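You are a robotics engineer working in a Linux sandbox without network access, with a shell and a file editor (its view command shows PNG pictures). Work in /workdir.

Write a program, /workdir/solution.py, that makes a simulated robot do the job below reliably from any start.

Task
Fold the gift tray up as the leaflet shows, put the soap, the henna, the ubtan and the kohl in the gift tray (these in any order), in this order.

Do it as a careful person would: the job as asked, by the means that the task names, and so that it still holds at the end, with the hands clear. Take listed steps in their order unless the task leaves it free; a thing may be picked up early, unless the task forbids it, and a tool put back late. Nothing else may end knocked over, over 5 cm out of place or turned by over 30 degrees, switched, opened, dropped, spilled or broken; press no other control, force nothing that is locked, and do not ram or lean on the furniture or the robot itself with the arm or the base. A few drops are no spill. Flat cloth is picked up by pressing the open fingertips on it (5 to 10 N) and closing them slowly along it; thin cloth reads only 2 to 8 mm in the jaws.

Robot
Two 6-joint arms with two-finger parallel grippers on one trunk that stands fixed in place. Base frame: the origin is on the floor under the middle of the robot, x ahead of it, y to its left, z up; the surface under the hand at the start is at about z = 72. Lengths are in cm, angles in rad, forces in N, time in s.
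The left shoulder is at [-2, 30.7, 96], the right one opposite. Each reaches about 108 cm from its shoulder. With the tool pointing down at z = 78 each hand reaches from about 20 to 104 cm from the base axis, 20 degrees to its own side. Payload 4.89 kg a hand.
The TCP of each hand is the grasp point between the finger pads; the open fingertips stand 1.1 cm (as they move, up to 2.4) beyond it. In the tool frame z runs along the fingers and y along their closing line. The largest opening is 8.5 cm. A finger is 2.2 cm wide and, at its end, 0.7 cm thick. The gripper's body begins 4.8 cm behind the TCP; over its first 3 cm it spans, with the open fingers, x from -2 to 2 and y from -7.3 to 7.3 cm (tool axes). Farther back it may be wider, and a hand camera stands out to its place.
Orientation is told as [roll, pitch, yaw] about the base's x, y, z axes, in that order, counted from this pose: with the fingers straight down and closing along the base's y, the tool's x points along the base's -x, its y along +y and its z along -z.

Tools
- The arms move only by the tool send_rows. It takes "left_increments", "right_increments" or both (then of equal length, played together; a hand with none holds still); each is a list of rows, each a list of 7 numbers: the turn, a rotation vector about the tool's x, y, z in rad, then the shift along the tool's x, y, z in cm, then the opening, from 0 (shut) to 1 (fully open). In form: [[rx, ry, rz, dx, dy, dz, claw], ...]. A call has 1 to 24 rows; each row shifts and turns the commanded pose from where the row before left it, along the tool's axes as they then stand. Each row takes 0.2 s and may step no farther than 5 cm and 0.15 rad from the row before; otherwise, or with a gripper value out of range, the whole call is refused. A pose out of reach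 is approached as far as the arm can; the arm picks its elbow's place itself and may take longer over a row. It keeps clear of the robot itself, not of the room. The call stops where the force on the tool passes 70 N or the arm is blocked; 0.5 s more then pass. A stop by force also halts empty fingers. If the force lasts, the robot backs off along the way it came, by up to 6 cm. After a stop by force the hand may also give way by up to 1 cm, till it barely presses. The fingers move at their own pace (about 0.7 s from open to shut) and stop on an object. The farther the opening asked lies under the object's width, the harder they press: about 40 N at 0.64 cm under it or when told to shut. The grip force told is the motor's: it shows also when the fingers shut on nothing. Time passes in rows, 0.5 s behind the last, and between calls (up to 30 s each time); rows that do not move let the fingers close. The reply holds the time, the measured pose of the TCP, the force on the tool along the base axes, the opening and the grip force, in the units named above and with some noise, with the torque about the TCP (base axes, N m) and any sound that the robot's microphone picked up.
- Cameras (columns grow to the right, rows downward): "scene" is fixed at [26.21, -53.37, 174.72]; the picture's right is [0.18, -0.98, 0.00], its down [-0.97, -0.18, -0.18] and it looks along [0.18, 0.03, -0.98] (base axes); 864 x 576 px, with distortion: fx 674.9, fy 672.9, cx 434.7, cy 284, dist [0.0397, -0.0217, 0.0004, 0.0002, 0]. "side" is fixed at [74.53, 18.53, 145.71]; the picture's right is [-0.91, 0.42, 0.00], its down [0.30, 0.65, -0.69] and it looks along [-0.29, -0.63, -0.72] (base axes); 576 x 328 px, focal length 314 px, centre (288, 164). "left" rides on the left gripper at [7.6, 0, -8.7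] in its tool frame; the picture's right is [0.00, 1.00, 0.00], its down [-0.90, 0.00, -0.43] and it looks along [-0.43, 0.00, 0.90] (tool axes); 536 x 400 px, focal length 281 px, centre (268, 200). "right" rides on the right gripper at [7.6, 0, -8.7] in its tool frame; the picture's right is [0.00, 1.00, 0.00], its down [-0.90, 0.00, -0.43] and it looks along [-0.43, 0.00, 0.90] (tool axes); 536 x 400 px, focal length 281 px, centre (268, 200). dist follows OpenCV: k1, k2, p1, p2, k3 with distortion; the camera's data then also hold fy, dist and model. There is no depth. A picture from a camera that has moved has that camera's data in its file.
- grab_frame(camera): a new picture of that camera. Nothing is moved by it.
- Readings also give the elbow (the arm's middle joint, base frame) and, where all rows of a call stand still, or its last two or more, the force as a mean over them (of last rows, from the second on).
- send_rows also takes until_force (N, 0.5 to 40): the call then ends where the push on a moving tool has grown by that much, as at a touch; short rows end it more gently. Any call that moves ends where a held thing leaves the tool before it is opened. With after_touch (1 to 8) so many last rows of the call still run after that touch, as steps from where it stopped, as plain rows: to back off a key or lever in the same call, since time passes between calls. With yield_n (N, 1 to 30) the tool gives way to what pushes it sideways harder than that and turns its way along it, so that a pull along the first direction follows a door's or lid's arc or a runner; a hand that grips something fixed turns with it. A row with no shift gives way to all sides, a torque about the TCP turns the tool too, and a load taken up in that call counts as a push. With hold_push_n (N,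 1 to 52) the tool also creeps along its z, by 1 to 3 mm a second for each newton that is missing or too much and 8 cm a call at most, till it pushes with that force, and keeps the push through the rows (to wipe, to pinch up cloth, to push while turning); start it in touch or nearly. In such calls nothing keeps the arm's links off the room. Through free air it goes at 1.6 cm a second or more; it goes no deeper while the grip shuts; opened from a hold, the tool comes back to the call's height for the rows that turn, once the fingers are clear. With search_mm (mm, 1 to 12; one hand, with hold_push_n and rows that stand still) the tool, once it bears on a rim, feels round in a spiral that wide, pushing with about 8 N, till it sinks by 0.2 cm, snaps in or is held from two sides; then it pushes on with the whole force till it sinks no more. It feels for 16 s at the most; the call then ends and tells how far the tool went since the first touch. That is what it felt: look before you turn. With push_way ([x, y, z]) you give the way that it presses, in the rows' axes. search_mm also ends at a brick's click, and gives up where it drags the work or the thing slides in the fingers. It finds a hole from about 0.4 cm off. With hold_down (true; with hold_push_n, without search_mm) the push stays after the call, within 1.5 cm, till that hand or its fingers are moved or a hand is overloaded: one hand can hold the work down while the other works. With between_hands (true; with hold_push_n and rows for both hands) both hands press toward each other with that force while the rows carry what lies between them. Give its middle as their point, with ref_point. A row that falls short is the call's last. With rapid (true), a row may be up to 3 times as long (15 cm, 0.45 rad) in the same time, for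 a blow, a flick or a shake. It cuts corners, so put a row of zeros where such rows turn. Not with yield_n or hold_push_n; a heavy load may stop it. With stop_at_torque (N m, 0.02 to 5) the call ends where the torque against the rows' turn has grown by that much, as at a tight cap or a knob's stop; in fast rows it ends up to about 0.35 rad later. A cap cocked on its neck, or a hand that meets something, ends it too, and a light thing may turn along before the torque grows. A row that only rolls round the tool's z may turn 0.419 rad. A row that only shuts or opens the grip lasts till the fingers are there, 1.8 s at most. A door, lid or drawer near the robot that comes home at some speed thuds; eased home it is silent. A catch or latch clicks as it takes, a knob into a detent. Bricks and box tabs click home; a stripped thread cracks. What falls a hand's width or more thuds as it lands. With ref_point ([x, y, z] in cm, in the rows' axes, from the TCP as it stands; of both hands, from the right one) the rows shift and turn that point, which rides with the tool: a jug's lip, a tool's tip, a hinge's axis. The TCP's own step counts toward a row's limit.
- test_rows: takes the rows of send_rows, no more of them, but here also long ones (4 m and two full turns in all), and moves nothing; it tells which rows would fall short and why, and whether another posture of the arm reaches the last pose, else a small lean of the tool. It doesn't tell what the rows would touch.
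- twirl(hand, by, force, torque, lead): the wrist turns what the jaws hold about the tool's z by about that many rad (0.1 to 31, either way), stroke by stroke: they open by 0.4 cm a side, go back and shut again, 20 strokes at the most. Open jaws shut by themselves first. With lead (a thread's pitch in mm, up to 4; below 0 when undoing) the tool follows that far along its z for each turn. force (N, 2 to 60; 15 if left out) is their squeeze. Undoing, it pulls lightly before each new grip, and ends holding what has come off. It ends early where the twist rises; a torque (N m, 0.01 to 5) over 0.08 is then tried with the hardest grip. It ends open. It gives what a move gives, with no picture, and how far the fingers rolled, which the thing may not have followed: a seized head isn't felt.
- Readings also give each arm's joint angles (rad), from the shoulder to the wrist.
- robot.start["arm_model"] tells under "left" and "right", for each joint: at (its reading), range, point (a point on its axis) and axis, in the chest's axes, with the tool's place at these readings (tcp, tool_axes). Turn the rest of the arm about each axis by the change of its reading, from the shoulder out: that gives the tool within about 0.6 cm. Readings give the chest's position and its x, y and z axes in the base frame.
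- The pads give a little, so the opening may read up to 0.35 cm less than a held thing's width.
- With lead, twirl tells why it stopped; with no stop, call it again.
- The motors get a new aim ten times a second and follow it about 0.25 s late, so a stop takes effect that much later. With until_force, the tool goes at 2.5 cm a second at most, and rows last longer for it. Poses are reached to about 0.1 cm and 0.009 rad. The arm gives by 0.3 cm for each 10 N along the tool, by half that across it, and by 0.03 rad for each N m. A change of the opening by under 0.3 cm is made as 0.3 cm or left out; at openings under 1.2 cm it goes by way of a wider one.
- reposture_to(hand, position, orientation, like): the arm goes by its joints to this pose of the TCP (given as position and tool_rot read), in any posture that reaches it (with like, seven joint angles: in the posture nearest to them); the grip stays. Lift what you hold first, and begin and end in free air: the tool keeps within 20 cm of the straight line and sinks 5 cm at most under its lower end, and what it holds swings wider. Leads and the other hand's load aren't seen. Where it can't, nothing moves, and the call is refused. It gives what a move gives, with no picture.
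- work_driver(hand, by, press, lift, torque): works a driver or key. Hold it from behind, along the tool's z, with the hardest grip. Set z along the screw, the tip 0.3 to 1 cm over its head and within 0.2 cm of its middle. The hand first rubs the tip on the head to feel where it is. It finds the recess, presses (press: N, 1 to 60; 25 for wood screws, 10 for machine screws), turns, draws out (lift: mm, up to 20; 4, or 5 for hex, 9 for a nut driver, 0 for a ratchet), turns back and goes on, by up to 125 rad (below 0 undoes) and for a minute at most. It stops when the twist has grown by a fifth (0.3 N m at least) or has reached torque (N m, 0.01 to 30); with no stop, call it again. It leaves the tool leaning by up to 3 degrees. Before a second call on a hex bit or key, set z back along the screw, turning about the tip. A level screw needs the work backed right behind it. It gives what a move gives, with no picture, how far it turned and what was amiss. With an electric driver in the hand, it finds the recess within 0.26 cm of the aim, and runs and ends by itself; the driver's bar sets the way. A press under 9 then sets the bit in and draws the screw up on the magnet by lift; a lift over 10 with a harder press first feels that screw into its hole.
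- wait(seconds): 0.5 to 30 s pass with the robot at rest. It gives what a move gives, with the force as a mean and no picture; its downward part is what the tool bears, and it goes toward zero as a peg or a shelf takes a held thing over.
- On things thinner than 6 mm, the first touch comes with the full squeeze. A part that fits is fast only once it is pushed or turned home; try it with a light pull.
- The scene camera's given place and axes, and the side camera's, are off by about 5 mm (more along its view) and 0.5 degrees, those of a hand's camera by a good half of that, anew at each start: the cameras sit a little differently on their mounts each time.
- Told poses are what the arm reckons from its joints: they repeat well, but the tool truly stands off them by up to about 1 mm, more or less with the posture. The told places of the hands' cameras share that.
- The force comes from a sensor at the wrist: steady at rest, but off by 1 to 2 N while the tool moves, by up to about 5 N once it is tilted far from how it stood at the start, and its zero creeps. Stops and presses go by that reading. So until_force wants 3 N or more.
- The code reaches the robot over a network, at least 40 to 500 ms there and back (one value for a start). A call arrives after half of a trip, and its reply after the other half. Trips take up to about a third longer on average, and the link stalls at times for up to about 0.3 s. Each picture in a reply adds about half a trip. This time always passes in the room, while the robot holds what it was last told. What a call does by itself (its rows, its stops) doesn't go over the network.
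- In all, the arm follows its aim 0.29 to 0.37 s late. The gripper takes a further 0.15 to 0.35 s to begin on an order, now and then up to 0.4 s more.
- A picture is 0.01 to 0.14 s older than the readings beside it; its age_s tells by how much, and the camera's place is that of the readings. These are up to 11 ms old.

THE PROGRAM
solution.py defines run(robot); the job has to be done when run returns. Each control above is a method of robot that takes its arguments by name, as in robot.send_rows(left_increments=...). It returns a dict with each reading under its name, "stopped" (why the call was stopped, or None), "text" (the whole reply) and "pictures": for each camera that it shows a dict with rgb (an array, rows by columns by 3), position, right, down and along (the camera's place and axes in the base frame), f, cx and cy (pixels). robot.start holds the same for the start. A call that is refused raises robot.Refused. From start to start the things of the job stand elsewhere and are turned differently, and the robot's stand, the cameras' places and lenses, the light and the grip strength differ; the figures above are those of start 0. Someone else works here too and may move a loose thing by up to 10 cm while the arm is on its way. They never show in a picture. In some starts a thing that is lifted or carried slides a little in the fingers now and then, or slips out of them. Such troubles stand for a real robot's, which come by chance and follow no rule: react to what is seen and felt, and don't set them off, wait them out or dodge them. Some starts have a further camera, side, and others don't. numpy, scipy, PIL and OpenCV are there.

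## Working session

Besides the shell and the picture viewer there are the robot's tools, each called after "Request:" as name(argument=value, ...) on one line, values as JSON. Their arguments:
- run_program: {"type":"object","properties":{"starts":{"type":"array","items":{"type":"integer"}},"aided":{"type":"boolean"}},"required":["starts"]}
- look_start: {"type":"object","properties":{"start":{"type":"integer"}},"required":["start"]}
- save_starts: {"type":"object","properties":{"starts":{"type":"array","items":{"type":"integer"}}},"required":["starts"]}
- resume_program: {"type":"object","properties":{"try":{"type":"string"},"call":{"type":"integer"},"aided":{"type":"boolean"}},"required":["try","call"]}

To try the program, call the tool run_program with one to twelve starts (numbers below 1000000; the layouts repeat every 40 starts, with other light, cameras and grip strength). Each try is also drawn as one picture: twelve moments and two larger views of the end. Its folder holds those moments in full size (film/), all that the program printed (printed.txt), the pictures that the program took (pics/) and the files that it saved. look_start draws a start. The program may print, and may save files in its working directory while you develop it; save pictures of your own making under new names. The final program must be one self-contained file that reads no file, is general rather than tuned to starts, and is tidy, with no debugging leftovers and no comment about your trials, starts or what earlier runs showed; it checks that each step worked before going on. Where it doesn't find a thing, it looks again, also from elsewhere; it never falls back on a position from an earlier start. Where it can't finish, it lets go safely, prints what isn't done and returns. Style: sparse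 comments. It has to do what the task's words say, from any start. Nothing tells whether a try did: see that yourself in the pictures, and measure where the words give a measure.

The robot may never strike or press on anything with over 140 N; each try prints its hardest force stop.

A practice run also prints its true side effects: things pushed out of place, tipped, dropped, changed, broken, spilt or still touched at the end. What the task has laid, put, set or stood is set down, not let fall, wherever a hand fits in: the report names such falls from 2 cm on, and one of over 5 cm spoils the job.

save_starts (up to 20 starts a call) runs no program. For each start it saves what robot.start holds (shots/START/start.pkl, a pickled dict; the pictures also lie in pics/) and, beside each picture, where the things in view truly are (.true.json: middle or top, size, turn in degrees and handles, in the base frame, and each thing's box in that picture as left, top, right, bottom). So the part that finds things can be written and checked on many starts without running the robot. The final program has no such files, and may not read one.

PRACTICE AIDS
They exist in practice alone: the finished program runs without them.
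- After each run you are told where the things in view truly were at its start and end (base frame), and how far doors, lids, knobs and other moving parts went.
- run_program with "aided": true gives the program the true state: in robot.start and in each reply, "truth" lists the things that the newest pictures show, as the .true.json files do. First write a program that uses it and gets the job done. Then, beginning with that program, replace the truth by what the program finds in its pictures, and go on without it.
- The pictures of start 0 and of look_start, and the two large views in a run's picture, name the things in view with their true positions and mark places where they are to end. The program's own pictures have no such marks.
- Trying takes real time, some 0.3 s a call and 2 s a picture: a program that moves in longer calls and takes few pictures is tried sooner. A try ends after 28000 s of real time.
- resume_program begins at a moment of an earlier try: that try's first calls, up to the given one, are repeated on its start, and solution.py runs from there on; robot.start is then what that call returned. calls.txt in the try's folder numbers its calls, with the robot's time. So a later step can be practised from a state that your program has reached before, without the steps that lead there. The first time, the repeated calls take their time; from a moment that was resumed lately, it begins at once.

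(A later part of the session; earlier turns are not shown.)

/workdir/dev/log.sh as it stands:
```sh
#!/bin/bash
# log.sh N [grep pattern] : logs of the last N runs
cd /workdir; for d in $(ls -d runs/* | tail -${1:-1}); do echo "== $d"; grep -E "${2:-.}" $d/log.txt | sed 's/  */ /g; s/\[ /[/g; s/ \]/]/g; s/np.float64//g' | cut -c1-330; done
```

Request:
run_program(starts=[87,95,97,101,102,83,85,89,93,106], aided=true)

```text
start 87: the program ran to its end; ended at 978 s after 394 calls; force stops 0; side effects: none; picture: runs/052_start87/film.png
truly, at the start (base frame, cm): gift tray middle [56.8, -40.6, 72.1], turned -58.0 degrees; soap middle [67.8, -12.1, 73.3], turned -153.0 degrees; gift tray inside top [57.2, -40.4, 72.3], turned -58.0 degrees; henna middle [61.7, -82.8, 73.1], turned 149.0 degrees; ubtan middle [56.3, 0.9, 73.5], turned -58.0 degrees; kohl middle [76.8, -70.0, 73.1], turned -50.0 degrees; gift tray left back ear middle [58.0, -24.0, 72.1], turned to 0.0 degrees (shut 90.0, open 0.0); gift tray front wall middle [48.5, -45.7, 72.1], turned to 0.0 degrees (shut 90.0, open 0.0); gift tray left inner wall middle [45.9, -22.8, 72.1], turned to 0.0 degrees (shut 90.0, open 0.0); gift tray right front ear middle [55.7, -57.1, 72.1], turned to 0.0 degrees (shut 90.0, open 0.0); gift tray left wall top middle [47.7, -25.7, 72.1], turned to 0.0 degrees (shut 90.0, open 0.0); gift tray left front ear middle [41.5, -34.2, 72.1], turned to 0.0 degrees (shut 90.0, open 0.0); gift tray left outer wall middle [49.5, -28.7, 72.1], turned to 0.0 degrees (shut 90.0, open 0.0); gift tray right outer wall middle [64.2, -52.5, 72.1], turned to 0.0 degrees (shut 90.0, open 0.0); gift tray back wall middle [65.2, -35.4, 72.1], turned to 0.0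 degrees (shut 90.0, open 0.0); gift tray right wall top middle [66.0, -55.5, 72.1], turned to 0.0 degrees (shut 90.0, open 0.0)
truly, at the end (base frame, cm): gift tray middle [52.6, -24.8, 72.1], turned -57.0 degrees; soap middle [49.9, -20.5, 73.6], turned -84.0 degrees; gift tray inside top [52.9, -24.6, 72.3], turned -57.0 degrees; henna middle [55.4, -28.7, 73.4], turned -90.0 degrees; ubtan middle [49.6, -27.1, 73.8], turned -60.0 degrees; kohl middle [55.8, -22.3, 73.4], turned 22.0 degrees; gift tray back wall middle [58.2, -21.1, 75.3], turned to 89.3 degrees (shut 90.0, open 0.0); gift tray right wall top middle [58.3, -33.6, 78.4], turned to 93.7 degrees (shut 90.0, open 0.0); gift tray left wall top middle [46.8, -16.0, 78.4], turned to 90.7 degrees (shut 90.0, open 0.0); gift tray front wall middle [46.9, -28.4, 75.3], turned to 89.3 degrees (shut 90.0, open 0.0); gift tray right inner wall middle [58.1, -33.3, 75.3], turned to 85.6 degrees (shut 90.0, open 0.0); gift tray left inner wall middle [47.0, -16.3, 75.3], turned to 88.6 degrees (shut 90.0, open 0.0); gift tray right outer wall middle [58.5, -33.9, 75.3], turned to 89.6 degrees (shut 90.0, open 0.0); gift tray left outer wall middle [46.6, -15.7, 75.3], turned to 89.6 degrees (shut 90.0, open 0.0); gift tray right front ear middle [55.2, -35.6, 75.2], turned to 89.6 degrees (shut 90.0, open 0.0); gift tray left front ear middle [43.7, -18.0, 75.2], turned to 89.6 degrees (shut 90.0, open 0.0)
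truly, parts that move: gift tray left back ear turns from 90 (shut) to 0 (open) degrees: 0 at the start, -13.1 to 139.4 on the way, 89.6 at the end; gift tray front wall turns from 90 (shut) to 0 (open) degrees: 0 at the start, 0 to 143.5 on the way, 89.3 at the end; gift tray left inner wall turns from 90 (shut) to 0 (open) degrees: 0 at the start, 0 to 111.1 on the way, 88.6 at the end; gift tray right front ear turns from 90 (shut) to 0 (open) degrees: 0 at the start, -19.7 to 142.6 on the way, 89.6 at the end; gift tray left wall top turns from 90 (shut) to 0 (open) degrees: 0 at the start, 0 to 91.7 on the way, 90.7 at the end; gift tray left front ear turns from 90 (shut) to 0 (open) degrees: 0 at the start, -19.7 to 144.7 on the way, 89.6 at the end; gift tray left outer wall turns from 90 (shut) to 0 (open) degrees: 0 at the start, 0 to 90.4 on the way, 89.6 at the end; gift tray right outer wall turns from 90 (shut) to 0 (open) degrees: 0 at the start, 0 to 90.4 on the way, 89.6 at the end

start 95: the program ran to its end; ended at 1057 s after 379 calls; force stops 0; side effects: none; picture: runs/052_start95/film.png
truly, at the start (base frame, cm): gift tray middle [57.2, -21.3, 72.1], turned 91.0 degrees; soap middle [34.0, 0.3, 73.3], turned -48.0 degrees; gift tray inside top [56.8, -21.3, 72.3], turned 91.0 degrees; henna middle [63.3, -51.5, 73.1], turned 87.0 degrees; ubtan middle [46.4, 14.3, 73.5], turned -148.0 degrees; kohl middle [78.4, -40.1, 73.1], turned 149.0 degrees; leaflet middle [77.1, 2.9, 85.3], turned -58.0 degrees; gift tray left inner wall middle [57.5, -42.2, 72.1], turned to 0.0 degrees (shut 90.0, open 0.0); gift tray right inner wall middle [57.0, -0.4, 72.1], turned to 0.0 degrees (shut 90.0, open 0.0); gift tray right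 wall top middle [57.1, -3.8, 72.1], turned to 0.0 degrees (shut 90.0, open 0.0); gift tray right outer wall middle [57.1, -7.3, 72.1], turned to 0.0 degrees (shut 90.0, open 0.0); gift tray left wall top middle [57.4, -38.8, 72.1], turned to 0.0 degrees (shut 90.0, open 0.0); gift tray right back ear middle [47.4, -8.0, 72.1], turned to 0.0 degrees (shut 90.0, open 0.0); gift tray right front ear middle [66.8, -7.7, 72.1], turned to 0.0 degrees (shut 90.0, open 0.0); gift tray left outer wall middle [57.4, -35.3, 72.1], turned to 0.0 degrees (shut 90.0, open 0.0); gift tray left back ear middle [47.7, -34.9, 72.1], turned to 0.0 degrees (shut 90.0, open 0.0)
truly, at the end (base frame, cm): gift tray middle [56.8, -21.2, 72.1], turned 91.0 degrees; soap middle [56.8, -16.1, 73.6], turned 64.0 degrees; gift tray inside top [56.4, -21.2, 72.3], turned 91.0 degrees; henna middle [56.9, -25.9, 73.4], turned -122.0 degrees; ubtan middle [52.9, -21.5, 73.8], turned 163.0 degrees; kohl middle [60.7, -20.6, 73.4], turned 170.0 degrees; gift tray front wall middle [63.5, -21.1, 75.3], turned to 89.4 degrees (shut 90.0, open 0.0); gift tray left wall top middle [56.9, -31.7, 78.4], turned to 93.9 degrees (shut 90.0, open 0.0); gift tray right wall top middle [56.6, -10.7, 78.4], turned to 92.9 degrees (shut 90.0, open 0.0); gift tray back wall middle [50.1, -21.3, 75.3], turned to 89.4 degrees (shut 90.0, open 0.0); gift tray left inner wall middle [56.9, -31.3, 75.3], turned to 85.4 degrees (shut 90.0, open 0.0); gift tray right inner wall middle [56.6, -11.0, 75.3], turned to 86.4 degrees (shut 90.0, open 0.0); gift tray left outer wall middle [56.9, -32.0, 75.3], turned to 89.6 degrees (shut 90.0, open 0.0); gift tray right outer wall middle [56.6, -10.3, 75.3], turned to 89.6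 degrees (shut 90.0, open 0.0); gift tray left back ear middle [53.2, -31.7, 75.2], turned to 89.6 degrees (shut 90.0, open 0.0); gift tray right back ear middle [52.9, -10.7, 75.2], turned to 89.6 degrees (shut 90.0, open 0.0)
truly, parts that move: gift tray left inner wall turns from 90 (shut) to 0 (open) degrees: 0 at the start, 0 to 109.9 on the way, 85.4 at the end; gift tray right inner wall turns from 90 (shut) to 0 (open) degrees: 0 at the start, 0 to 109.2 on the way, 86.4 at the end; gift tray right wall top turns from 90 (shut) to 0 (open) degrees: 0 at the start, 0 to 99.4 on the way, 92.9 at the end; gift tray right outer wall turns from 90 (shut) to 0 (open) degrees: 0 at the start, 0 to 90.4 on the way, 89.6 at the end; gift tray left wall top turns from 90 (shut) to 0 (open) degrees: 0 at the start, 0 to 94.8 on the way, 93.9 at the end; gift tray right back ear turns from 90 (shut) to 0 (open) degrees: 0 at the start, -14.8 to 143.6 on the way, 89.6 at the end; gift tray right front ear turns from 90 (shut) to 0 (open) degrees: 0 at the start, -14.8 to 140.9 on the way, 89.6 at the end; gift tray left outer wall turns from 90 (shut) to 0 (open) degrees: 0 at the start, 0 to 90.1 on the way, 89.6 at the end

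start 97: the program ran to its end; ended at 902 s after 314 calls; force stops 0; side effects: none; picture: runs/052_start97/film.png
truly, at the start (base frame, cm): gift tray middle [49.6, -32.9, 72.1], turned 133.0 degrees; soap middle [41.1, -3.0, 73.3], turned -27.0 degrees; gift tray inside top [49.3, -33.1, 72.3], turned 133.0 degrees; henna middle [43.0, -57.0, 73.1], turned 162.0 degrees; ubtan middle [57.8, -2.1, 73.5], turned -173.0 degrees; kohl middle [61.0, -77.2, 73.1], turned -38.0 degrees; gift tray back wall middle [42.4, -39.6, 72.1], turned to 0.0 degrees (shut 90.0, open 0.0); gift tray left back ear middle [51.8, -49.3, 72.1], turned to 0.0 degrees (shut 90.0, open 0.0); gift tray right front ear middle [47.4, -16.4, 72.1], turned to 0.0 degrees (shut 90.0, open 0.0); gift tray right inner wall middle [35.2, -17.6, 72.1], turned to 0.0 degrees (shut 90.0, open 0.0); gift tray right wall top middle [37.6, -20.1, 72.1], turned to 0.0 degrees (shut 90.0, open 0.0); gift tray right outer wall middle [40.0, -22.7, 72.1], turned to 0.0 degrees (shut 90.0, open 0.0); gift tray right back ear middle [33.3, -29.7, 72.1], turned to 0.0 degrees (shut 90.0, open 0.0); gift tray left outer wall middle [59.2, -43.1, 72.1], turned to 0.0 degrees (shut 90.0, open 0.0); gift tray front wall middle [56.7, -26.1, 72.1], turned to 0.0 degrees (shut 90.0, open 0.0); gift tray left wall top middle [61.6, -45.6, 72.1], turned to 0.0 degrees (shut 90.0, open 0.0)
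truly, at the end (base frame, cm): gift tray middle [45.4, -28.6, 72.1], turned 131.0 degrees; soap middle [42.0, -24.8, 73.6], turned 105.0 degrees; gift tray inside top [45.1, -28.9, 72.3], turned 131.0 degrees; henna middle [48.7, -32.0, 73.4], turned -81.0 degrees; ubtan middle [42.8, -31.4, 73.8], turned -119.0 degrees; kohl middle [48.1, -25.7, 73.4], turned 59.0 degrees; gift tray front wall middle [50.4, -24.2, 75.3], turned to 89.4 degrees (shut 90.0, open 0.0); gift tray right wall top middle [38.5, -20.7, 78.4], turned to 92.9 degrees (shut 90.0, open 0.0); gift tray left wall top middle [52.3, -36.6, 78.5], turned to 88.1 degrees (shut 90.0, open 0.0); gift tray back wall middle [40.4, -33.0, 75.3], turned to 89.4 degrees (shut 90.0, open 0.0); gift tray left inner wall middle [52.1, -36.3, 75.4], turned to 91.3 degrees (shut 90.0, open 0.0); gift tray right inner wall middle [38.7, -21.0, 75.3], turned to 86.4 degrees (shut 90.0, open 0.0); gift tray right outer wall middle [38.2, -20.5, 75.3], turned to 89.6 degrees (shut 90.0, open 0.0); gift tray left outer wall middle [52.5, -36.8, 75.3], turned to 89.6 degrees (shut 90.0, open 0.0); gift tray right back ear middle [35.7, -23.2, 75.2], turned to 89.6 degrees (shut 90.0, open 0.0); gift tray left back ear middle [49.5, -39.0, 75.2], turned to 89.6 degrees (shut 90.0, open 0.0)
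truly, parts that move: gift tray back wall turns from 90 (shut) to 0 (open) degrees: 0 at the start, 0 to 142.8 on the way, 89.4 at the end; gift tray left back ear turns from 90 (shut) to 0 (open) degrees: 0 at the start, -18 to 143.9 on the way, 89.6 at the end; gift tray right front ear turns from 90 (shut) to 0 (open) degrees: 0 at the start, -14.4 to 141 on the way, 89.6 at the end; gift tray right inner wall turns from 90 (shut) to 0 (open) degrees: 0 at the start, 0 to 110.3 on the way, 86.4 at the end; gift tray right wall top turns from 90 (shut) to 0 (open) degrees: 0 at the start, 0 to 94 on the way, 92.9 at the end; gift tray right outer wall turns from 90 (shut) to 0 (open) degrees: 0 at the start, 0 to 90.9 on the way, 89.6 at the end; gift tray right back ear turns from 90 (shut) to 0 (open) degrees: 0 at the start, -18 to 142.9 on the way, 89.6 at the end; gift tray left outer wall turns from 90 (shut) to 0 (open) degrees: 0 at the start, 0 to 90 on the way, 89.6 at the end

start 101: the program ran to its end; ended at 1035 s after 418 calls; force stops 0; side effects: none; picture: runs/052_start101/film.png
truly, at the start (base frame, cm): gift tray middle [51.3, -26.9, 72.1], turned -65.0 degrees; soap middle [47.7, 6.8, 73.3], turned -123.0 degrees; gift tray inside top [51.7, -26.7, 72.3], turned -65.0 degrees; henna middle [68.6, -59.4, 73.1], turned 152.0 degrees; ubtan middle [33.8, -4.3, 73.5], turned 82.0 degrees; kohl middle [58.3, -56.5, 73.1], turned -85.0 degrees; gift tray right inner wall middle [60.1, -45.8, 72.1], turned to 0.0 degrees (shut 90.0, open 0.0); gift tray right wall top middle [58.7, -42.7, 72.1], turned to 0.0 degrees (shut 90.0, open 0.0); gift tray right front ear middle [48.2, -43.2, 72.1], turned to 0.0 degrees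 (shut 90.0, open 0.0); gift tray right outer wall middle [57.2, -39.6, 72.1], turned to 0.0 degrees (shut 90.0, open 0.0); gift tray left back ear middle [54.4, -10.6, 72.1], turned to 0.0 degrees (shut 90.0, open 0.0); gift tray left inner wall middle [42.5, -7.9, 72.1], turned to 0.0 degrees (shut 90.0, open 0.0); gift tray left wall top middle [44.0, -11.0, 72.1], turned to 0.0 degrees (shut 90.0, open 0.0); gift tray left outer wall middle [45.4, -14.2, 72.1], turned to 0.0 degrees (shut 90.0, open 0.0); leaflet middle [77.8, -18.1, 85.3], turned -79.0 degrees; gift tray right back ear middle [65.8, -35.0, 72.1], turned to 0.0 degrees (shut 90.0, open 0.0)
truly, at the end (base frame, cm): gift tray middle [50.7, -26.6, 72.1], turned -65.0 degrees; soap middle [48.7, -21.8, 73.6], turned -92.0 degrees; gift tray inside top [51.1, -26.4, 72.3], turned -65.0 degrees; henna middle [53.0, -31.0, 73.4], turned -99.0 degrees; ubtan middle [47.5, -28.5, 73.8], turned 26.0 degrees; kohl middle [54.4, -24.7, 73.4], turned -20.0 degrees; gift tray back wall middle [56.8, -23.8, 75.3], turned to 89.3 degrees (shut 90.0, open 0.0); gift tray left wall top middle [46.4, -17.0, 78.4], turned to 92.9 degrees (shut 90.0, open 0.0); gift tray right wall top middle [55.1, -36.1, 78.5], turned to 87.5 degrees (shut 90.0, open 0.0); gift tray front wall middle [44.7, -29.3, 75.3], turned to 89.3 degrees (shut 90.0, open 0.0); gift tray left inner wall middle [46.5, -17.3, 75.3], turned to 86.4 degrees (shut 90.0, open 0.0); gift tray right inner wall middle [54.9, -35.8, 75.4], turned to 91.9 degrees (shut 90.0, open 0.0); gift tray left outer wall middle [46.2, -16.7, 75.3], turned to 89.6 degrees (shut 90.0, open 0.0); gift tray right outer wall middle [55.2, -36.4, 75.3], turned to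 89.6 degrees (shut 90.0, open 0.0); gift tray left front ear middle [43.0, -18.5, 75.2], turned to 89.6 degrees (shut 90.0, open 0.0); gift tray right front ear middle [51.7, -37.7, 75.2], turned to 89.6 degrees (shut 90.0, open 0.0)
truly, parts that move: gift tray right inner wall turns from 90 (shut) to 0 (open) degrees: 0 at the start, 0 to 113.6 on the way, 91.9 at the end; gift tray right wall top turns from 90 (shut) to 0 (open) degrees: 0 at the start, 0 to 87.7 on the way, 87.5 at the end; gift tray right front ear turns from 90 (shut) to 0 (open) degrees: 0 at the start, -11.9 to 143.1 on the way, 89.6 at the end; gift tray right outer wall turns from 90 (shut) to 0 (open) degrees: 0 at the start, 0 to 90.9 on the way, 89.6 at the end; gift tray left back ear turns from 90 (shut) to 0 (open) degrees: 0 at the start, -16.1 to 139 on the way, 89.6 at the end; gift tray left inner wall turns from 90 (shut) to 0 (open) degrees: 0 at the start, 0 to 109.5 on the way, 86.4 at the end; gift tray left wall top turns from 90 (shut) to 0 (open) degrees: 0 at the start, 0 to 99.2 on the way, 92.9 at the end; gift tray left outer wall turns from 90 (shut) to 0 (open) degrees: 0 at the start, 0 to 90.4 on the way, 89.6 at the end

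start 102: the program ran to its end; ended at 962 s after 401 calls; force stops 0; side effects: none; picture: runs/052_start102/film.png
truly, at the start (base frame, cm): gift tray middle [57.8, -23.1, 72.1], turned -61.0 degrees; soap middle [54.5, 11.5, 73.3], turned -117.0 degrees; gift tray inside top [58.2, -22.9, 72.3], turned -61.0 degrees; henna middle [96.5, -41.4, 73.1], turned -99.0 degrees; ubtan middle [36.7, 18.7, 73.5], turned 94.0 degrees; kohl middle [85.6, -41.1, 73.1], turned 6.0 degrees; leaflet middle [82.4, -2.1, 85.3], turned -55.0 degrees; gift tray right front ear middle [55.9, -39.5, 72.1], turned to 0.0 degrees (shut 90.0, open 0.0); gift tray right inner wall middle [68.0, -41.3, 72.1], turned to 0.0 degrees (shut 90.0, open 0.0); gift tray right wall top middle [66.3, -38.3, 72.1], turned to 0.0 degrees (shut 90.0, open 0.0); gift tray left back ear middle [59.7, -6.6, 72.1], turned to 0.0 degrees (shut 90.0, open 0.0); gift tray right outer wall middle [64.6, -35.3, 72.1], turned to 0.0 degrees (shut 90.0, open 0.0); gift tray left inner wall middle [47.7, -4.8, 72.1], turned to 0.0 degrees (shut 90.0, open 0.0); gift tray left wall top middle [49.3, -7.8, 72.1], turned to 0.0 degrees (shut 90.0, open 0.0); gift tray front wall middle [49.3, -27.8, 72.1], turned to 0.0 degrees (shut 90.0, open 0.0); gift tray left outer wall middle [51.0, -10.8, 72.1], turned to 0.0 degrees (shut 90.0, open 0.0)
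truly, at the end (base frame, cm): gift tray middle [56.1, -19.9, 72.1], turned -58.0 degrees; soap middle [53.5, -15.5, 73.6], turned -85.0 degrees; gift tray inside top [56.4, -19.7, 72.3], turned -58.0 degrees; henna middle [58.7, -24.0, 73.4], turned 88.0 degrees; ubtan middle [53.1, -22.4, 73.8], turned 139.0 degrees; kohl middle [59.2, -17.4, 73.4], turned 38.0 degrees; gift tray back wall middle [61.8, -16.4, 75.3], turned to 89.4 degrees (shut 90.0, open 0.0); gift tray right wall top middle [61.6, -28.9, 78.5], turned to 83.5 degrees (shut 90.0, open 0.0); gift tray left wall top middle [50.6, -11.0, 78.4], turned to 94.1 degrees (shut 90.0, open 0.0); gift tray front wall middle [50.4, -23.4, 75.3], turned to 89.4 degrees (shut 90.0, open 0.0); gift tray right inner wall middle [61.4, -28.6, 75.4], turned to 95.8 degrees (shut 90.0, open 0.0); gift tray left inner wall middle [50.8, -11.3, 75.3], turned to 85.3 degrees (shut 90.0, open 0.0); gift tray right outer wall middle [61.8, -29.2, 75.3], turned to 89.6 degrees (shut 90.0, open 0.0); gift tray left outer wall middle [50.4, -10.7, 75.3], turned to 89.6 degrees (shut 90.0, open 0.0); gift tray right front ear middle [58.5, -30.8, 75.2], turned to 89.6 degrees (shut 90.0, open 0.0); gift tray left front ear middle [47.4, -12.9, 75.2], turned to 89.6 degrees (shut 90.0, open 0.0)
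truly, parts that move: gift tray right front ear turns from 90 (shut) to 0 (open) degrees: 0 at the start, -13.9 to 143.7 on the way, 89.6 at the end; gift tray right inner wall turns from 90 (shut) to 0 (open) degrees: 0 at the start, 0 to 110.4 on the way, 95.8 at the end; gift tray right wall top turns from 90 (shut) to 0 (open) degrees: 0 at the start, 0 to 83.6 on the way, 83.5 at the end; gift tray left back ear turns from 90 (shut) to 0 (open) degrees: 0 at the start, -14.2 to 137.3 on the way, 89.6 at the end; gift tray right outer wall turns from 90 (shut) to 0 (open) degrees: 0 at the start, 0 to 90.9 on the way, 89.6 at the end; gift tray left inner wall turns from 90 (shut) to 0 (open) degrees: 0 at the start, 0 to 100.2 on the way, 85.3 at the end; gift tray left wall top turns from 90 (shut) to 0 (open) degrees: 0 at the start, 0 to 99.5 on the way, 94.1 at the end; gift tray front wall turns from 90 (shut) to 0 (open) degrees: 0 at the start, 0 to 141.6 on the way, 89.4 at the end

start 83: the program ran to its end; ended at 946 s after 378 calls; force stops 1, the hardest at 70 N; side effects: none; picture: runs/052_start83/film.png
truly, at the start (base frame, cm): gift tray middle [72.1, -18.4, 72.1], turned -77.0 degrees; soap middle [38.2, 13.1, 73.3], turned -73.0 degrees; gift tray inside top [72.5, -18.3, 72.3], turned -77.0 degrees; henna middle [99.4, -27.8, 73.1], turned -29.0 degrees; ubtan middle [57.0, 21.4, 73.5], turned 3.0 degrees; kohl middle [108.3, -48.2, 73.1], turned -151.0 degrees; gift tray right front ear middle [65.8, -33.7, 72.1], turned to 0.0 degrees (shut 90.0, open 0.0); gift tray right wall top middle [76.1, -35.4, 72.1], turned to 0.0 degrees (shut 90.0, open 0.0); gift tray right outer wall middle [75.3, -32.0,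 72.1], turned to 0.0 degrees (shut 90.0, open 0.0); gift tray right inner wall middle [76.9, -38.7, 72.1], turned to 0.0 degrees (shut 90.0, open 0.0); gift tray left inner wall middle [67.3, 2.0, 72.1], turned to 0.0 degrees (shut 90.0, open 0.0); gift tray left wall top middle [68.1, -1.4, 72.1], turned to 0.0 degrees (shut 90.0, open 0.0); gift tray left front ear middle [59.6, -7.5, 72.1], turned to 0.0 degrees (shut 90.0, open 0.0); gift tray front wall middle [62.5, -20.6, 72.1], turned to 0.0 degrees (shut 90.0, open 0.0); gift tray left outer wall middle [68.9, -4.8, 72.1], turned to 0.0 degrees (shut 90.0, open 0.0); gift tray right back ear middle [84.6, -29.3, 72.1], turned to 0.0 degrees (shut 90.0, open 0.0)
truly, at the end (base frame, cm): gift tray middle [64.9, -12.2, 72.1], turned -77.0 degrees; soap middle [63.9, -7.2, 73.6], turned 76.0 degrees; gift tray inside top [65.3, -12.1, 72.3], turned -77.0 degrees; henna middle [66.1, -17.1, 73.4], turned 69.0 degrees; ubtan middle [61.3, -13.4, 73.8], turned 18.0 degrees; kohl middle [68.8, -11.0, 73.4], turned -129.0 degrees; gift tray back wall middle [71.4, -10.6, 75.3], turned to 89.4 degrees (shut 90.0, open 0.0); gift tray right wall top middle [67.3, -22.4, 78.4], turned to 91.5 degrees (shut 90.0, open 0.0); gift tray left wall top middle [62.5, -1.9, 78.4], turned to 92.8 degrees (shut 90.0, open 0.0); gift tray front wall middle [58.4, -13.7, 75.3], turned to 89.4 degrees (shut 90.0, open 0.0); gift tray right inner wall middle [67.2, -22.0, 75.3], turned to 87.8 degrees (shut 90.0, open 0.0); gift tray left inner wall middle [62.6, -2.3, 75.3], turned to 86.5 degrees (shut 90.0, open 0.0); gift tray right outer wall middle [67.4, -22.7, 75.3], turned to 89.6 degrees (shut 90.0, open 0.0); gift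 tray left outer wall middle [62.4, -1.6, 75.3], turned to 89.6 degrees (shut 90.0, open 0.0); gift tray right front ear middle [63.7, -23.2, 75.2], turned to 89.6 degrees (shut 90.0, open 0.0); gift tray left front ear middle [58.9, -2.8, 75.2], turned to 89.6 degrees (shut 90.0, open 0.0)
truly, parts that move: gift tray right front ear turns from 90 (shut) to 0 (open) degrees: 0 at the start, -18.3 to 144.8 on the way, 89.6 at the end; gift tray right wall top turns from 90 (shut) to 0 (open) degrees: 0 at the start, 0 to 98.8 on the way, 91.5 at the end; gift tray right outer wall turns from 90 (shut) to 0 (open) degrees: 0 at the start, 0 to 90.5 on the way, 89.6 at the end; gift tray right inner wall turns from 90 (shut) to 0 (open) degrees: 0 at the start, 0 to 108.3 on the way, 87.8 at the end; gift tray left inner wall turns from 90 (shut) to 0 (open) degrees: 0 at the start, 0 to 110.2 on the way, 86.5 at the end; gift tray left wall top turns from 90 (shut) to 0 (open) degrees: 0 at the start, 0 to 94.3 on the way, 92.8 at the end; gift tray left front ear turns from 90 (shut) to 0 (open) degrees: 0 at the start, -18.3 to 145.6 on the way, 89.6 at the end; gift tray front wall turns from 90 (shut) to 0 (open) degrees: 0 at the start, 0 to 143 on the way, 89.4 at the end

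start 85: the program ran to its end; ended at 983 s after 401 calls; force stops 0; side effects: none; picture: runs/052_start85/film.png
truly, at the start (base frame, cm): gift tray middle [53.2, -48.0, 72.1], turned -65.0 degrees; soap middle [55.6, -18.6, 73.3], turned 147.0 degrees; gift tray inside top [53.5, -47.9, 72.3], turned -65.0 degrees; henna middle [60.5, -84.2, 73.1], turned 126.0 degrees; ubtan middle [51.0, -3.5, 73.5], turned -175.0 degrees; kohl middle [52.1, -90.8, 73.1], turned -64.0 degrees; gift tray front wall middle [44.3, -52.2, 72.1], turned to 0.0 degrees (shut 90.0, open 0.0); gift tray left front ear middle [38.7, -39.9, 72.1], turned to 0.0 degrees (shut 90.0, open 0.0); gift tray left outer wall middle [47.3, -35.3, 72.1], turned to 0.0 degrees (shut 90.0, open 0.0); gift tray left wall top middle [45.8, -32.2, 72.1], turned to 0.0 degrees (shut 90.0, open 0.0); gift tray left back ear middle [56.2, -31.7, 72.1], turned to 0.0 degrees (shut 90.0, open 0.0); gift tray left inner wall middle [44.3, -29.1, 72.1], turned to 0.0 degrees (shut 90.0, open 0.0); gift tray right front ear middle [50.1, -64.3, 72.1], turned to 0.0 degrees (shut 90.0, open 0.0); gift tray right outer wall middle [59.1, -60.7, 72.1], turned to 0.0 degrees (shut 90.0, open 0.0); gift tray back wall middle [62.1, -43.9, 72.1], turned to 0.0 degrees (shut 90.0, open 0.0); gift tray right wall top middle [60.5, -63.9, 72.1], turned to 0.0 degrees (shut 90.0, open 0.0)
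truly, at the end (base frame, cm): gift tray middle [52.6, -36.5, 72.1], turned -65.0 degrees; soap middle [72.8, 1.6, 73.3], turned -173.0 degrees; gift tray inside top [53.0, -36.4, 72.3], turned -65.0 degrees; henna middle [60.5, -84.2, 73.1], turned 126.0 degrees; ubtan middle [51.0, -3.5, 73.5], turned -175.0 degrees; kohl middle [52.1, -90.8, 73.1], turned -64.0 degrees; gift tray left wall top middle [48.1, -27.0, 78.4], turned to 92.7 degrees (shut 90.0, open 0.0); gift tray left inner wall middle [48.3, -27.4, 75.3], turned to 86.7 degrees (shut 90.0, open 0.0); gift tray left outer wall middle [48.0, -26.7, 75.3], turned to 89.6 degrees (shut 90.0, open 0.0); gift tray left front ear middle [44.7, -28.7, 75.3], turned to 89.6 degrees (shut 90.0, open 0.0); gift tray left back ear middle [51.5, -25.4, 75.3], turned to 89.6 degrees (shut 90.0, open 0.0); gift tray front wall middle [46.5, -39.4, 75.3], turned to 88.0 degrees (shut 90.0, open 0.0); gift tray back wall middle [58.8, -33.6, 75.3], turned to 88.0 degrees (shut 90.0, open 0.0); gift tray right front ear middle [53.9, -47.9, 75.3], turned to 84.3 degrees (shut 90.0, open 0.0); gift tray right back ear middle [60.7, -44.7, 75.3], turned to 83.3 degrees (shut 90.0, open 0.0); gift tray right outer wall middle [58.6, -49.1, 72.7], turned to 10.3 degrees (shut 90.0, open 0.0)
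truly, parts that move: gift tray front wall turns from 90 (shut) to 0 (open) degrees: 0 at the start, 0 to 142.8 on the way, 88 at the end; gift tray left front ear turns from 90 (shut) to 0 (open) degrees: 0 at the start, -17.8 to 142.8 on the way, 89.6 at the end; gift tray left outer wall turns from 90 (shut) to 0 (open) degrees: 0 at the start, 0 to 91.3 on the way, 89.6 at the end; gift tray left wall top turns from 90 (shut) to 0 (open) degrees: 0 at the start, 0 to 94 on the way, 92.7 at the end; gift tray left back ear turns from 90 (shut) to 0 (open) degrees: 0 at the start, -14.2 to 140.6 on the way, 89.6 at the end; gift tray left inner wall turns from 90 (shut) to 0 (open) degrees: 0 at the start, -0.7 to 111.2 on the way, 86.7 at the end; gift tray right front ear turns from 90 (shut) to 0 (open) degrees: 0 at the start, -17.8 to 143.3 on the way, 84.3 at the end; gift tray right outer wall turns from 90 (shut) to 0 (open) degrees: 0 at the start, 0 to 33.8 on the way, 10.3 at the end

start 89: the program ran to its end; ended at 1066 s after 449 calls; force stops 1, the hardest at 78 N; side effects: none; picture: runs/052_start89/film.png
truly, at the start (base frame, cm): gift tray middle [45.4, -47.2, 72.1], turned -83.0 degrees; soap middle [41.4, -5.9, 73.3], turned 7.0 degrees; gift tray inside top [45.8, -47.2, 72.3], turned -83.0 degrees; henna middle [69.3, -84.1, 73.1], turned 95.0 degrees; ubtan middle [68.9, -21.0, 73.5], turned -120.0 degrees; kohl middle [36.2, -89.6, 73.1], turned 167.0 degrees; gift tray right outer wall middle [47.2, -61.1, 72.1], turned to 0.0 degrees (shut 90.0, open 0.0); gift tray right front ear middle [37.5, -61.8, 72.1], turned to 0.0 degrees (shut 90.0, open 0.0); gift tray front wall middle [35.7, -48.5, 72.1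], turned to 0.0 degrees (shut 90.0, open 0.0); gift tray right wall top middle [47.6, -64.6, 72.1], turned to 0.0 degrees (shut 90.0, open 0.0); gift tray right inner wall middle [48.0, -68.0, 72.1], turned to 0.0 degrees (shut 90.0, open 0.0); gift tray right back ear middle [56.7, -59.4, 72.1], turned to 0.0 degrees (shut 90.0, open 0.0); gift tray back wall middle [55.1, -46.0, 72.1], turned to 0.0 degrees (shut 90.0, open 0.0); gift tray left front ear middle [34.1, -35.1, 72.1], turned to 0.0 degrees (shut 90.0, open 0.0); gift tray left outer wall middle [43.6, -33.3, 72.1], turned to 0.0 degrees (shut 90.0, open 0.0); gift tray left inner wall middle [42.8, -26.5, 72.1], turned to 0.0 degrees (shut 90.0, open 0.0)
truly, at the end (base frame, cm): gift tray middle [49.4, -14.4, 72.1], turned -84.0 degrees; soap middle [49.1, -9.6, 73.6], turned 69.0 degrees; gift tray inside top [49.8, -14.3, 72.3], turned -84.0 degrees; henna middle [50.1, -19.2, 73.4], turned -118.0 degrees; ubtan middle [45.6, -15.1, 73.8], turned -58.0 degrees; kohl middle [53.3, -13.7, 73.4], turned -121.0 degrees; gift tray back wall middle [56.1, -13.7, 75.3], turned to 89.3 degrees (shut 90.0, open 0.0); gift tray right wall top middle [50.5, -24.8, 78.4], turned to 91.1 degrees (shut 90.0, open 0.0); gift tray left wall top middle [48.3, -3.9, 78.4], turned to 92.4 degrees (shut 90.0, open 0.0); gift tray front wall middle [42.8, -15.0, 75.3], turned to 89.3 degrees (shut 90.0, open 0.0); gift tray right inner wall middle [50.5, -24.4, 75.3], turned to 88.3 degrees (shut 90.0, open 0.0); gift tray left inner wall middle [48.4, -4.3, 75.3], turned to 86.9 degrees (shut 90.0, open 0.0); gift tray right outer wall middle [50.6, -25.1, 75.3], turned to 89.6 degrees (shut 90.0, open 0.0); gift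 tray left outer wall middle [48.3, -3.6, 75.3], turned to 89.6 degrees (shut 90.0, open 0.0); gift tray right front ear middle [46.8, -25.2, 75.2], turned to 89.6 degrees (shut 90.0, open 0.0); gift tray left front ear middle [44.7, -4.3, 75.2], turned to 89.6 degrees (shut 90.0, open 0.0)
truly, parts that move: gift tray right outer wall turns from 90 (shut) to 0 (open) degrees: 0 at the start, 0 to 90.5 on the way, 89.6 at the end; gift tray right front ear turns from 90 (shut) to 0 (open) degrees: 0 at the start, -17.3 to 142.9 on the way, 89.6 at the end; gift tray front wall turns from 90 (shut) to 0 (open) degrees: 0 at the start, 0 to 142.6 on the way, 89.3 at the end; gift tray right wall top turns from 90 (shut) to 0 (open) degrees: 0 at the start, 0 to 92.1 on the way, 91.1 at the end; gift tray right inner wall turns from 90 (shut) to 0 (open) degrees: 0 at the start, 0 to 109.8 on the way, 88.3 at the end; gift tray right back ear turns from 90 (shut) to 0 (open) degrees: 0 at the start, -17.1 to 140.9 on the way, 89.6 at the end; gift tray back wall turns from 90 (shut) to 0 (open) degrees: 0 at the start, 0 to 142.5 on the way, 89.3 at the end; gift tray left front ear turns from 90 (shut) to 0 (open) degrees: 0 at the start, -17.3 to 142.2 on the way, 89.6 at the end

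start 93: the program ran to its end; ended at 1215 s after 461 calls; force stops 0; side effects: none; picture: runs/052_start93/film.png
truly, at the start (base frame, cm): gift tray middle [59.5, -19.4, 72.1], turned -51.0 degrees; soap middle [32.0, 5.9, 73.3], turned -109.0 degrees; gift tray inside top [59.8, -19.1, 72.3], turned -51.0 degrees; henna middle [69.1, -45.8, 73.1], turned -159.0 degrees; ubtan middle [53.8, 25.0, 73.5], turned -159.0 degrees; kohl middle [91.5, -38.4, 73.1], turned 4.0 degrees; gift tray left back ear middle [58.7, -2.8, 72.1], turned to 0.0 degrees (shut 90.0, open 0.0); gift tray back wall middle [67.2, -13.3, 72.1], turned to 0.0 degrees (shut 90.0, open 0.0); leaflet middle [86.2, -11.5, 85.3], turned -57.0 degrees; gift tray left outer wall middle [50.8, -8.4, 72.1], turned to 0.0 degrees (shut 90.0, open 0.0); gift tray left wall top middle [48.6, -5.7, 72.1], turned to 0.0 degrees (shut 90.0, open 0.0); gift tray left inner wall middle [46.5, -3.0, 72.1], turned to 0.0 degrees (shut 90.0, open 0.0); gift tray right front ear middle [60.3, -36.0, 72.1], turned to 0.0 degrees (shut 90.0, open 0.0); gift tray left front ear middle [43.5, -14.9, 72.1], turned to 0.0 degrees (shut 90.0, open 0.0); gift tray right back ear middle [75.5, -23.9, 72.1], turned to 0.0 degrees (shut 90.0, open 0.0); gift tray right inner wall middle [72.5, -35.7, 72.1], turned to 0.0 degrees (shut 90.0, open 0.0)
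truly, at the end (base frame, cm): gift tray middle [59.0, -19.2, 72.1], turned -52.0 degrees; soap middle [55.9, -15.1, 73.6], turned -79.0 degrees; gift tray inside top [59.4, -18.9, 72.3], turned -52.0 degrees; henna middle [62.3, -23.1, 73.4], turned -86.0 degrees; ubtan middle [56.5, -21.7, 73.8], turned -116.0 degrees; kohl middle [62.1, -16.4, 73.4], turned -36.0 degrees; gift tray back wall middle [64.3, -15.0, 75.3], turned to 89.3 degrees (shut 90.0, open 0.0); gift tray left wall top middle [52.5, -10.9, 78.4], turned to 92.8 degrees (shut 90.0, open 0.0); gift tray right wall top middle [65.5, -27.4, 78.5], turned to 81.4 degrees (shut 90.0, open 0.0); gift tray front wall middle [53.8, -23.3, 75.3], turned to 89.3 degrees (shut 90.0, open 0.0); gift tray right inner wall middle [65.3, -27.1, 75.4], turned to 97.9 degrees (shut 90.0, open 0.0); gift tray left inner wall middle [52.8, -11.2, 75.3], turned to 86.5 degrees (shut 90.0, open 0.0); gift tray left outer wall middle [52.3, -10.6, 75.3], turned to 89.6 degrees (shut 90.0, open 0.0); gift tray right outer wall middle [65.8, -27.7, 75.3], turned to 89.6 degrees (shut 90.0, open 0.0); gift tray left front ear middle [49.6, -13.2, 75.2], turned to 89.6 degrees (shut 90.0, open 0.0); gift tray right front ear middle [62.6, -29.7, 75.2], turned to 89.6 degrees (shut 90.0, open 0.0)
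truly, parts that move: gift tray left back ear turns from 90 (shut) to 0 (open) degrees: 0 at the start, -13.2 to 140.4 on the way, 89.6 at the end; gift tray back wall turns from 90 (shut) to 0 (open) degrees: 0 at the start, 0 to 141.2 on the way, 89.3 at the end; gift tray left outer wall turns from 90 (shut) to 0 (open) degrees: 0 at the start, 0 to 90.4 on the way, 89.6 at the end; gift tray left wall top turns from 90 (shut) to 0 (open) degrees: 0 at the start, 0 to 99.1 on the way, 92.8 at the end; gift tray left inner wall turns from 90 (shut) to 0 (open) degrees: 0 at the start, 0 to 110.1 on the way, 86.5 at the end; gift tray right front ear turns from 90 (shut) to 0 (open) degrees: 0 at the start, -12.7 to 142.8 on the way, 89.6 at the end; gift tray left front ear turns from 90 (shut) to 0 (open) degrees: 0 at the start, -12.7 to 142.6 on the way, 89.6 at the end; gift tray right back ear turns from 90 (shut) to 0 (open) degrees: 0 at the start, -13.2 to 142 on the way, 89.6 at the end

start 106: the program ran to its end; ended at 1208 s after 471 calls; force stops 0; side effects: none; picture: runs/052_start106/film.png
truly, at the start (base frame, cm): gift tray middle [55.3, -45.8, 72.1], turned 108.0 degrees; soap middle [38.2, -5.0, 73.3], turned -52.0 degrees; gift tray inside top [54.9, -46.0, 72.3], turned 108.0 degrees; henna middle [68.6, -72.3, 73.1], turned -4.0 degrees; ubtan middle [65.9, -4.1, 73.5], turned -87.0 degrees; kohl middle [84.9, -69.3, 73.1], turned 12.0 degrees; gift tray left back ear middle [50.2, -61.6, 72.1], turned to 0.0 degrees (shut 90.0, open 0.0); gift tray back wall middle [46.0, -48.8, 72.1], turned to 0.0 degrees (shut 90.0, open 0.0); gift tray right inner wall middle [49.0, -25.9, 72.1], turned to 0.0 degrees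 (shut 90.0, open 0.0); gift tray right wall top middle [50.0, -29.2, 72.1], turned to 0.0 degrees (shut 90.0, open 0.0); gift tray right front ear middle [60.4, -30.1, 72.1], turned to 0.0 degrees (shut 90.0, open 0.0); gift tray left outer wall middle [59.6, -59.2, 72.1], turned to 0.0 degrees (shut 90.0, open 0.0); gift tray right outer wall middle [51.1, -32.5, 72.1], turned to 0.0 degrees (shut 90.0, open 0.0); gift tray left wall top middle [60.6, -62.5, 72.1], turned to 0.0 degrees (shut 90.0, open 0.0); gift tray right back ear middle [42.0, -35.9, 72.1], turned to 0.0 degrees (shut 90.0, open 0.0); leaflet middle [79.2, -32.5, 85.3], turned -79.0 degrees
truly, at the end (base frame, cm): gift tray middle [50.4, -25.8, 72.1], turned 112.0 degrees; soap middle [48.6, -20.9, 73.6], turned 85.0 degrees; gift tray inside top [50.0, -25.9, 72.3], turned 112.0 degrees; henna middle [52.3, -30.2, 73.4], turned 79.0 degrees; ubtan middle [47.3, -27.5, 73.8], turned -37.0 degrees; kohl middle [53.9, -23.9, 73.4], turned 63.0 degrees; gift tray front wall middle [56.6, -23.2, 75.3], turned to 89.4 degrees (shut 90.0, open 0.0); gift tray left wall top middle [54.4, -35.5, 78.4], turned to 92.6 degrees (shut 90.0, open 0.0); gift tray right wall top middle [46.4, -16.0, 78.4], turned to 93.3 degrees (shut 90.0, open 0.0); gift tray back wall middle [44.2, -28.3, 75.3], turned to 89.4 degrees (shut 90.0, open 0.0); gift tray left inner wall middle [54.2, -35.1, 75.3], turned to 86.7 degrees (shut 90.0, open 0.0); gift tray right inner wall middle [46.6, -16.4, 75.3], turned to 86.0 degrees (shut 90.0, open 0.0); gift tray left outer wall middle [54.5, -35.8, 75.3], turned to 89.6 degrees (shut 90.0, open 0.0); gift tray right outer wall middle [46.3, -15.7, 75.3], turned to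 89.6 degrees (shut 90.0, open 0.0); gift tray left back ear middle [51.0, -36.9, 75.2], turned to 89.6 degrees (shut 90.0, open 0.0); gift tray right back ear middle [43.0, -17.4, 75.2], turned to 89.6 degrees (shut 90.0, open 0.0)
truly, parts that move: gift tray left back ear turns from 90 (shut) to 0 (open) degrees: 0 at the start, -14.5 to 143.4 on the way, 89.6 at the end; gift tray back wall turns from 90 (shut) to 0 (open) degrees: 0 at the start, 0 to 141.8 on the way, 89.4 at the end; gift tray right inner wall turns from 90 (shut) to 0 (open) degrees: 0 at the start, 0 to 107.4 on the way, 86 at the end; gift tray right wall top turns from 90 (shut) to 0 (open) degrees: 0 at the start, 0 to 99.5 on the way, 93.3 at the end; gift tray right front ear turns from 90 (shut) to 0 (open) degrees: 0 at the start, -13.1 to 140.2 on the way, 89.6 at the end; gift tray left outer wall turns from 90 (shut) to 0 (open) degrees: 0 at the start, 0 to 92 on the way, 89.6 at the end; gift tray right outer wall turns from 90 (shut) to 0 (open) degrees: 0 at the start, 0 to 90.4 on the way, 89.6 at the end; gift tray left wall top turns from 90 (shut) to 0 (open) degrees: 0 at the start, 0 to 92.8 on the way, 92.6 at the end
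```

```bash
cd /workdir; dev/log.sh 10 'INJECT|loose|STOPPED|False|Trouble| end |Error|Not done' | grep -v -E 'injected|close False' | sed -E 's/ (bw|fw)=8[0-9]//g; s/ [lr][bf]e=(8[0-9]|90)//g; s/ [lr]iw=8[5-9] [lr]ow=(89|90) [lr]wt=9[0-9]//g; s/; the commanded.*//; s/ [0-9]+s\]/]/' | cut -c1-170
```

```text
== runs/052_start101
[44] INJECT abort prise 1430 22 24 True
[62] loose (0, -1) 14 fw=8 [-0.2, 0.1, -0.4]
[99] INJECT abort raise_wall 1459 5 23 True
[117] loose (0, 1) 21 bw=14 lfe=-1 rfe=-1 [-0.3, 0.1, -0.7]
[208] INJECT abort close_end 1492 18 24 True
[226] loose (1, 0) (54, 28, 28) riw=23 rwt=42 [-0.0, -0.3, -0.4]
[242] loose (1, 0) (54, 28, 28) riw=23 rwt=42 [0.1, -0.2, -0.4]
[270] end right True (90, 90, 90) riw=92 row=90 rwt=88
[302] INJECT abort roll_end 1510 3 14 True
[321] loose (-1, 0) (45, 7, 7) liw=1 lwt=11 riw=92 row=90 rwt=88 [-0.1, 0.2, -0.5]
[341] end left True (90, 90, 90) riw=92 row=90 rwt=88
== runs/052_start102
[32] prise left False [0. 0.21 -0.07]
[34] loose (0, -1) 21 fw=1 [-0.2, 0.2, 0.5]
[148] INJECT jolt close_end 1492 16 24 True
[169] end right True (90, 90, 90) riw=96 row=90 rwt=84
[203] INJECT abort close_end 1492 8 24 True
[223] loose (-1, 0) (54, 42, 42) liw=33 lwt=57 riw=96 row=90 rwt=84 [-0.2, 0.3, 0.5]
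[241] loose (-1, 0) (54, 42, 42) liw=33 lwt=57 riw=96 row=90 rwt=84 [-0.2, 0.3, 0.7]
[266] end left True (90, 90, 90) riw=96 row=90 rwt=84
[373] STOPPED in pick ['pick1255', 'move932'] stopped in row 5 (right hand): the held thing left the tool
== runs/052_start106
[72] INJECT abort raise_wall 1459 7 23 True
[90] loose (0, 1) 21 fw=19 lbe=-1 rbe=-1 [0.1, 0.1, -0.3]
[176] INJECT abort turn_ear 1470 5 20 True
[216] INJECT abort close_end 1492 19 21 True
[234] loose (1, 0) (45, 49, 49) liw=59 [-0.1, 0.2, 0.5]
[250] loose (1, 0) (45, 56, 56) liw=59 [-0.0, 0.2, 0.4]
[285] end right True (90, 90, 90)
[318] INJECT abort close_end 1492 20 22 True
[339] loose (-1, 0) (90, 90, 90) riw=100 row=90 rwt=79 [0.0, 0.0, -0.4]
[358] loose (-1, 0) (90, 90, 90) riw=100 row=90 rwt=80 [-0.0, -0.0, 0.3]
[382] end left True (90, 90, 90)
== runs/052_start83
[34] INJECT abort raise_wall 1459 5 23 True
[51] loose (0, -1) 21 fw=15 [-0.2, -0.2, -0.2]
[176] INJECT jolt roll_end 1510 7 14 True
[199] end left True (90, 90, 90)
[220] INJECT abort prise 1430 21 24 True
[237] loose (1, 0) (0, 7, 7) rwt=2 [-0.3, 0.2, 0.3]
[269] end right True (90, 90, 90)
== runs/052_start85
[56] INJECT abort raise_wall 1459 12 23 True
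[75] loose (0, 1) 42 bw=38 lfe=-6 rfe=-6 [-0.1, -0.0, -0.2]
[109] INJECT abort turn_ear 1470 10 20 True
[156] STOPPED in pick ['pick1255', 'move932'] stopped in row 5 (left hand): the held thing left the tool
[224] INJECT abort roll_end 1509 8 21 True
[244] loose (-1, 0) (9, 0, 0) low=2 [-0.1, -0.1, -1.0]
[285] end left True (90, 90, 90)
[312] INJECT abort roll_end 1509 13 21 True
[329] loose (1, 0) (18, 0, 0) row=10 rwt=12 [-0.2, 0.1, -0.7]
[341] prise right False [-0.07 0. -0.09]
[341] end right False (18, 0, 0) row=10 rwt=14
[343] loose (1, 0) (18, 0, 0) row=10 rwt=14 [-0.2, 0.1, 0.3]
[355] prise right False [-0.07 0. -0.09]
[355] end right False (18, 0, 0) row=10 rwt=14
[357] loose (1, 0) (18, 0, 0) row=10 rwt=14 [-0.2, 0.1, 0.4]
[369] prise right False [-0.07 0. -0.09]
[369] end right False (18, 0, 0) row=10 rwt=14
[371] loose (1, 0) (18, 0, 0) row=10 rwt=14 [-0.2, 0.1, 0.4]
[383] prise right False [-0.07 0. -0.09]
[383] end right False (18, 0, 0) row=10 rwt=14
[385] loose (1, 0) (18, 0, 0) row=10 rwt=14 [-0.1, 0.1, 0.3]
[397] prise right False [-0.07 0. -0.09]
[397] end right False (18, 0, 0) row=10 rwt=14
[397] Trouble: an end wall is not locked
[401] Not done: folding the gift tray, putting the soap in the tray, putting the henna in the tray, putting the ubtan in the tray, putting the kohl in the tray
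== runs/052_start87
[33] INJECT abort raise_wall 1459 5 23 True
[50] loose (0, -1) 14 fw=14 [-0.0, 0.0, 0.1]
[109] INJECT abort turn_ear 1470 9 20 True
[183] INJECT jolt prise 1430 6 24 False
[202] end left False (0, 0, 0) lbe=78
[204] loose (-1, 0) (0, 0, 0) lbe=78 [-0.4, -0.0, -0.9]
[242] end left True (90, 90, 90)
[270] INJECT abort roll_end 1510 5 14 True
[287] loose (1, 0) (45, 7, 7) riw=4 rwt=9 [-0.2, 0.2, -0.1]
[310] end right True (90, 90, 90)
== runs/052_start89
[20] STOPPED in pick ['pick1255', 'move932'] stopped in row 5 (right hand): the held thing left the tool
[103] INJECT abort raise_wall 1459 17 23 True
[121] loose (0, 1) 56 bw=54 lfe=-5 rfe=-5 [0.1, 0.0, 0.1]
[148] INJECT abort turn_ear 1470 9 20 True
[232] INJECT jolt prise 1430 8 24 True
[243] prise right False [-0.23 0. -0.04]
[243] end right False (0, 0, 0)
[245] loose (1, 0) (0, 0, 0) [-0.1, -0.2, 0.5]
[274] end right True (90, 90, 90)
[304] INJECT abort roll_end 1511 10 22 True
[324] loose (-1, 0) (45, 28, 28) liw=5 lwt=39 [-0.0, 0.3, -0.2]
[342] loose (-1, 0) (54, 21, 21) liw=5 lwt=39 [-0.0, 0.4, -0.2]
[368] end left True (90, 90, 90)
== runs/052_start93
[101] INJECT abort turn_ear 1470 11 20 True
[166] INJECT jolt roll_end 1509 17 21 False
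[193] end right True (90, 90, 90) riw=98 row=90 rwt=82
[223] INJECT jolt roll_end 1510 8 14 False
[244] end left True (90, 90, 90) riw=98 row=90 rwt=81
[297] set False [0.5 -3.7 -97.] 0.3
[297] STOPPED in put_in ['put_in1577'] something is in the way
[303] set False [-37.2 6.1 -95.4] 0
[307] set False [-37.2 6.1 -50.4] 0
[311] set False [-37.2 6.1 -140.4] 0
[315] set False [-36.9 9.1 -95.4] 0
[319] set False [-36.9 9.1 -50.4] 0
[323] set False [-36.9 9.1 -140.4] 0
[327] set False [-23. 28.8 -95.4] 0
[331] set False [-23. 28.8 -50.4] 0
[335] set False [-23. 28.8 -140.4] 0
[339] set False [-36.7 12.1 -95.4] 0
[343] set False [-36.7 12.1 -50.4] 0
[347] set False [-36.7 12.1 -140.4] 0
[351] set False [-19.7 31.5 -95.4] 0
[355] set False [-19.7 31.5 -140.4] 0
[359] set False [-29.6 23.4 -95.4] 0
[363] set False [-29.6 23.4 -50.4] 0
[367] set False [-29.6 23.4 -140.4] 0
[371] set False [-33.1 17.7 -95.4] 0
[375] set False [-33.1 17.7 -50.4] 0
[379] set False [-33.1 17.7 -140.4] 0
[383] set False [-26.3 26.1 -95.4] 0
[387] set False [-26.3 26.1 -50.4] 0
[391] set False [-26.3 26.1 -140.4] 0
[395] set False [-34.2 5.8 -95.4] 0
[399] set False [-34.2 5.8 -50.4] 0
[403] set False [-34.2 5.8 -140.4] 0
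[407] set False [-32.8 20.7 -95.4] 0
[411] set False [-32.8 20.7 -50.4] 0
== runs/052_start95
[58] INJECT abort raise_wall 1459 5 23 True
[76] loose (0, 1) 14 fw=14 lbe=-1 rbe=-1 [-0.2, 0.1, -0.5]
[140] INJECT abort turn_ear 1470 9 20 True
[186] INJECT jolt close_end 1492 6 21 True
[204] end right True (90, 90, 90)
[235] INJECT abort roll_end 1511 3 22 True
[255] loose (-1, 0) (18, 42, 42) riw=1 rwt=39 [-0.2, -0.1, -0.2]
[273] loose (-1, 0) (18, 42, 42) riw=1 rwt=39 [-0.1, -0.1, -0.6]
[300] end left True (90, 90, 90)
== runs/052_start97
[137] INJECT abort roll_end 1509 19 21 True
[156] loose (-1, 0) (36, 0, 0) riw=4 [-0.1, -0.1, -1.2]
[178] end left True (90, 90, 90)
[205] INJECT jolt roll_end 1509 16 21 True
[228] end right True (90, 90, 90) liw=91 low=90 lwt=88
```

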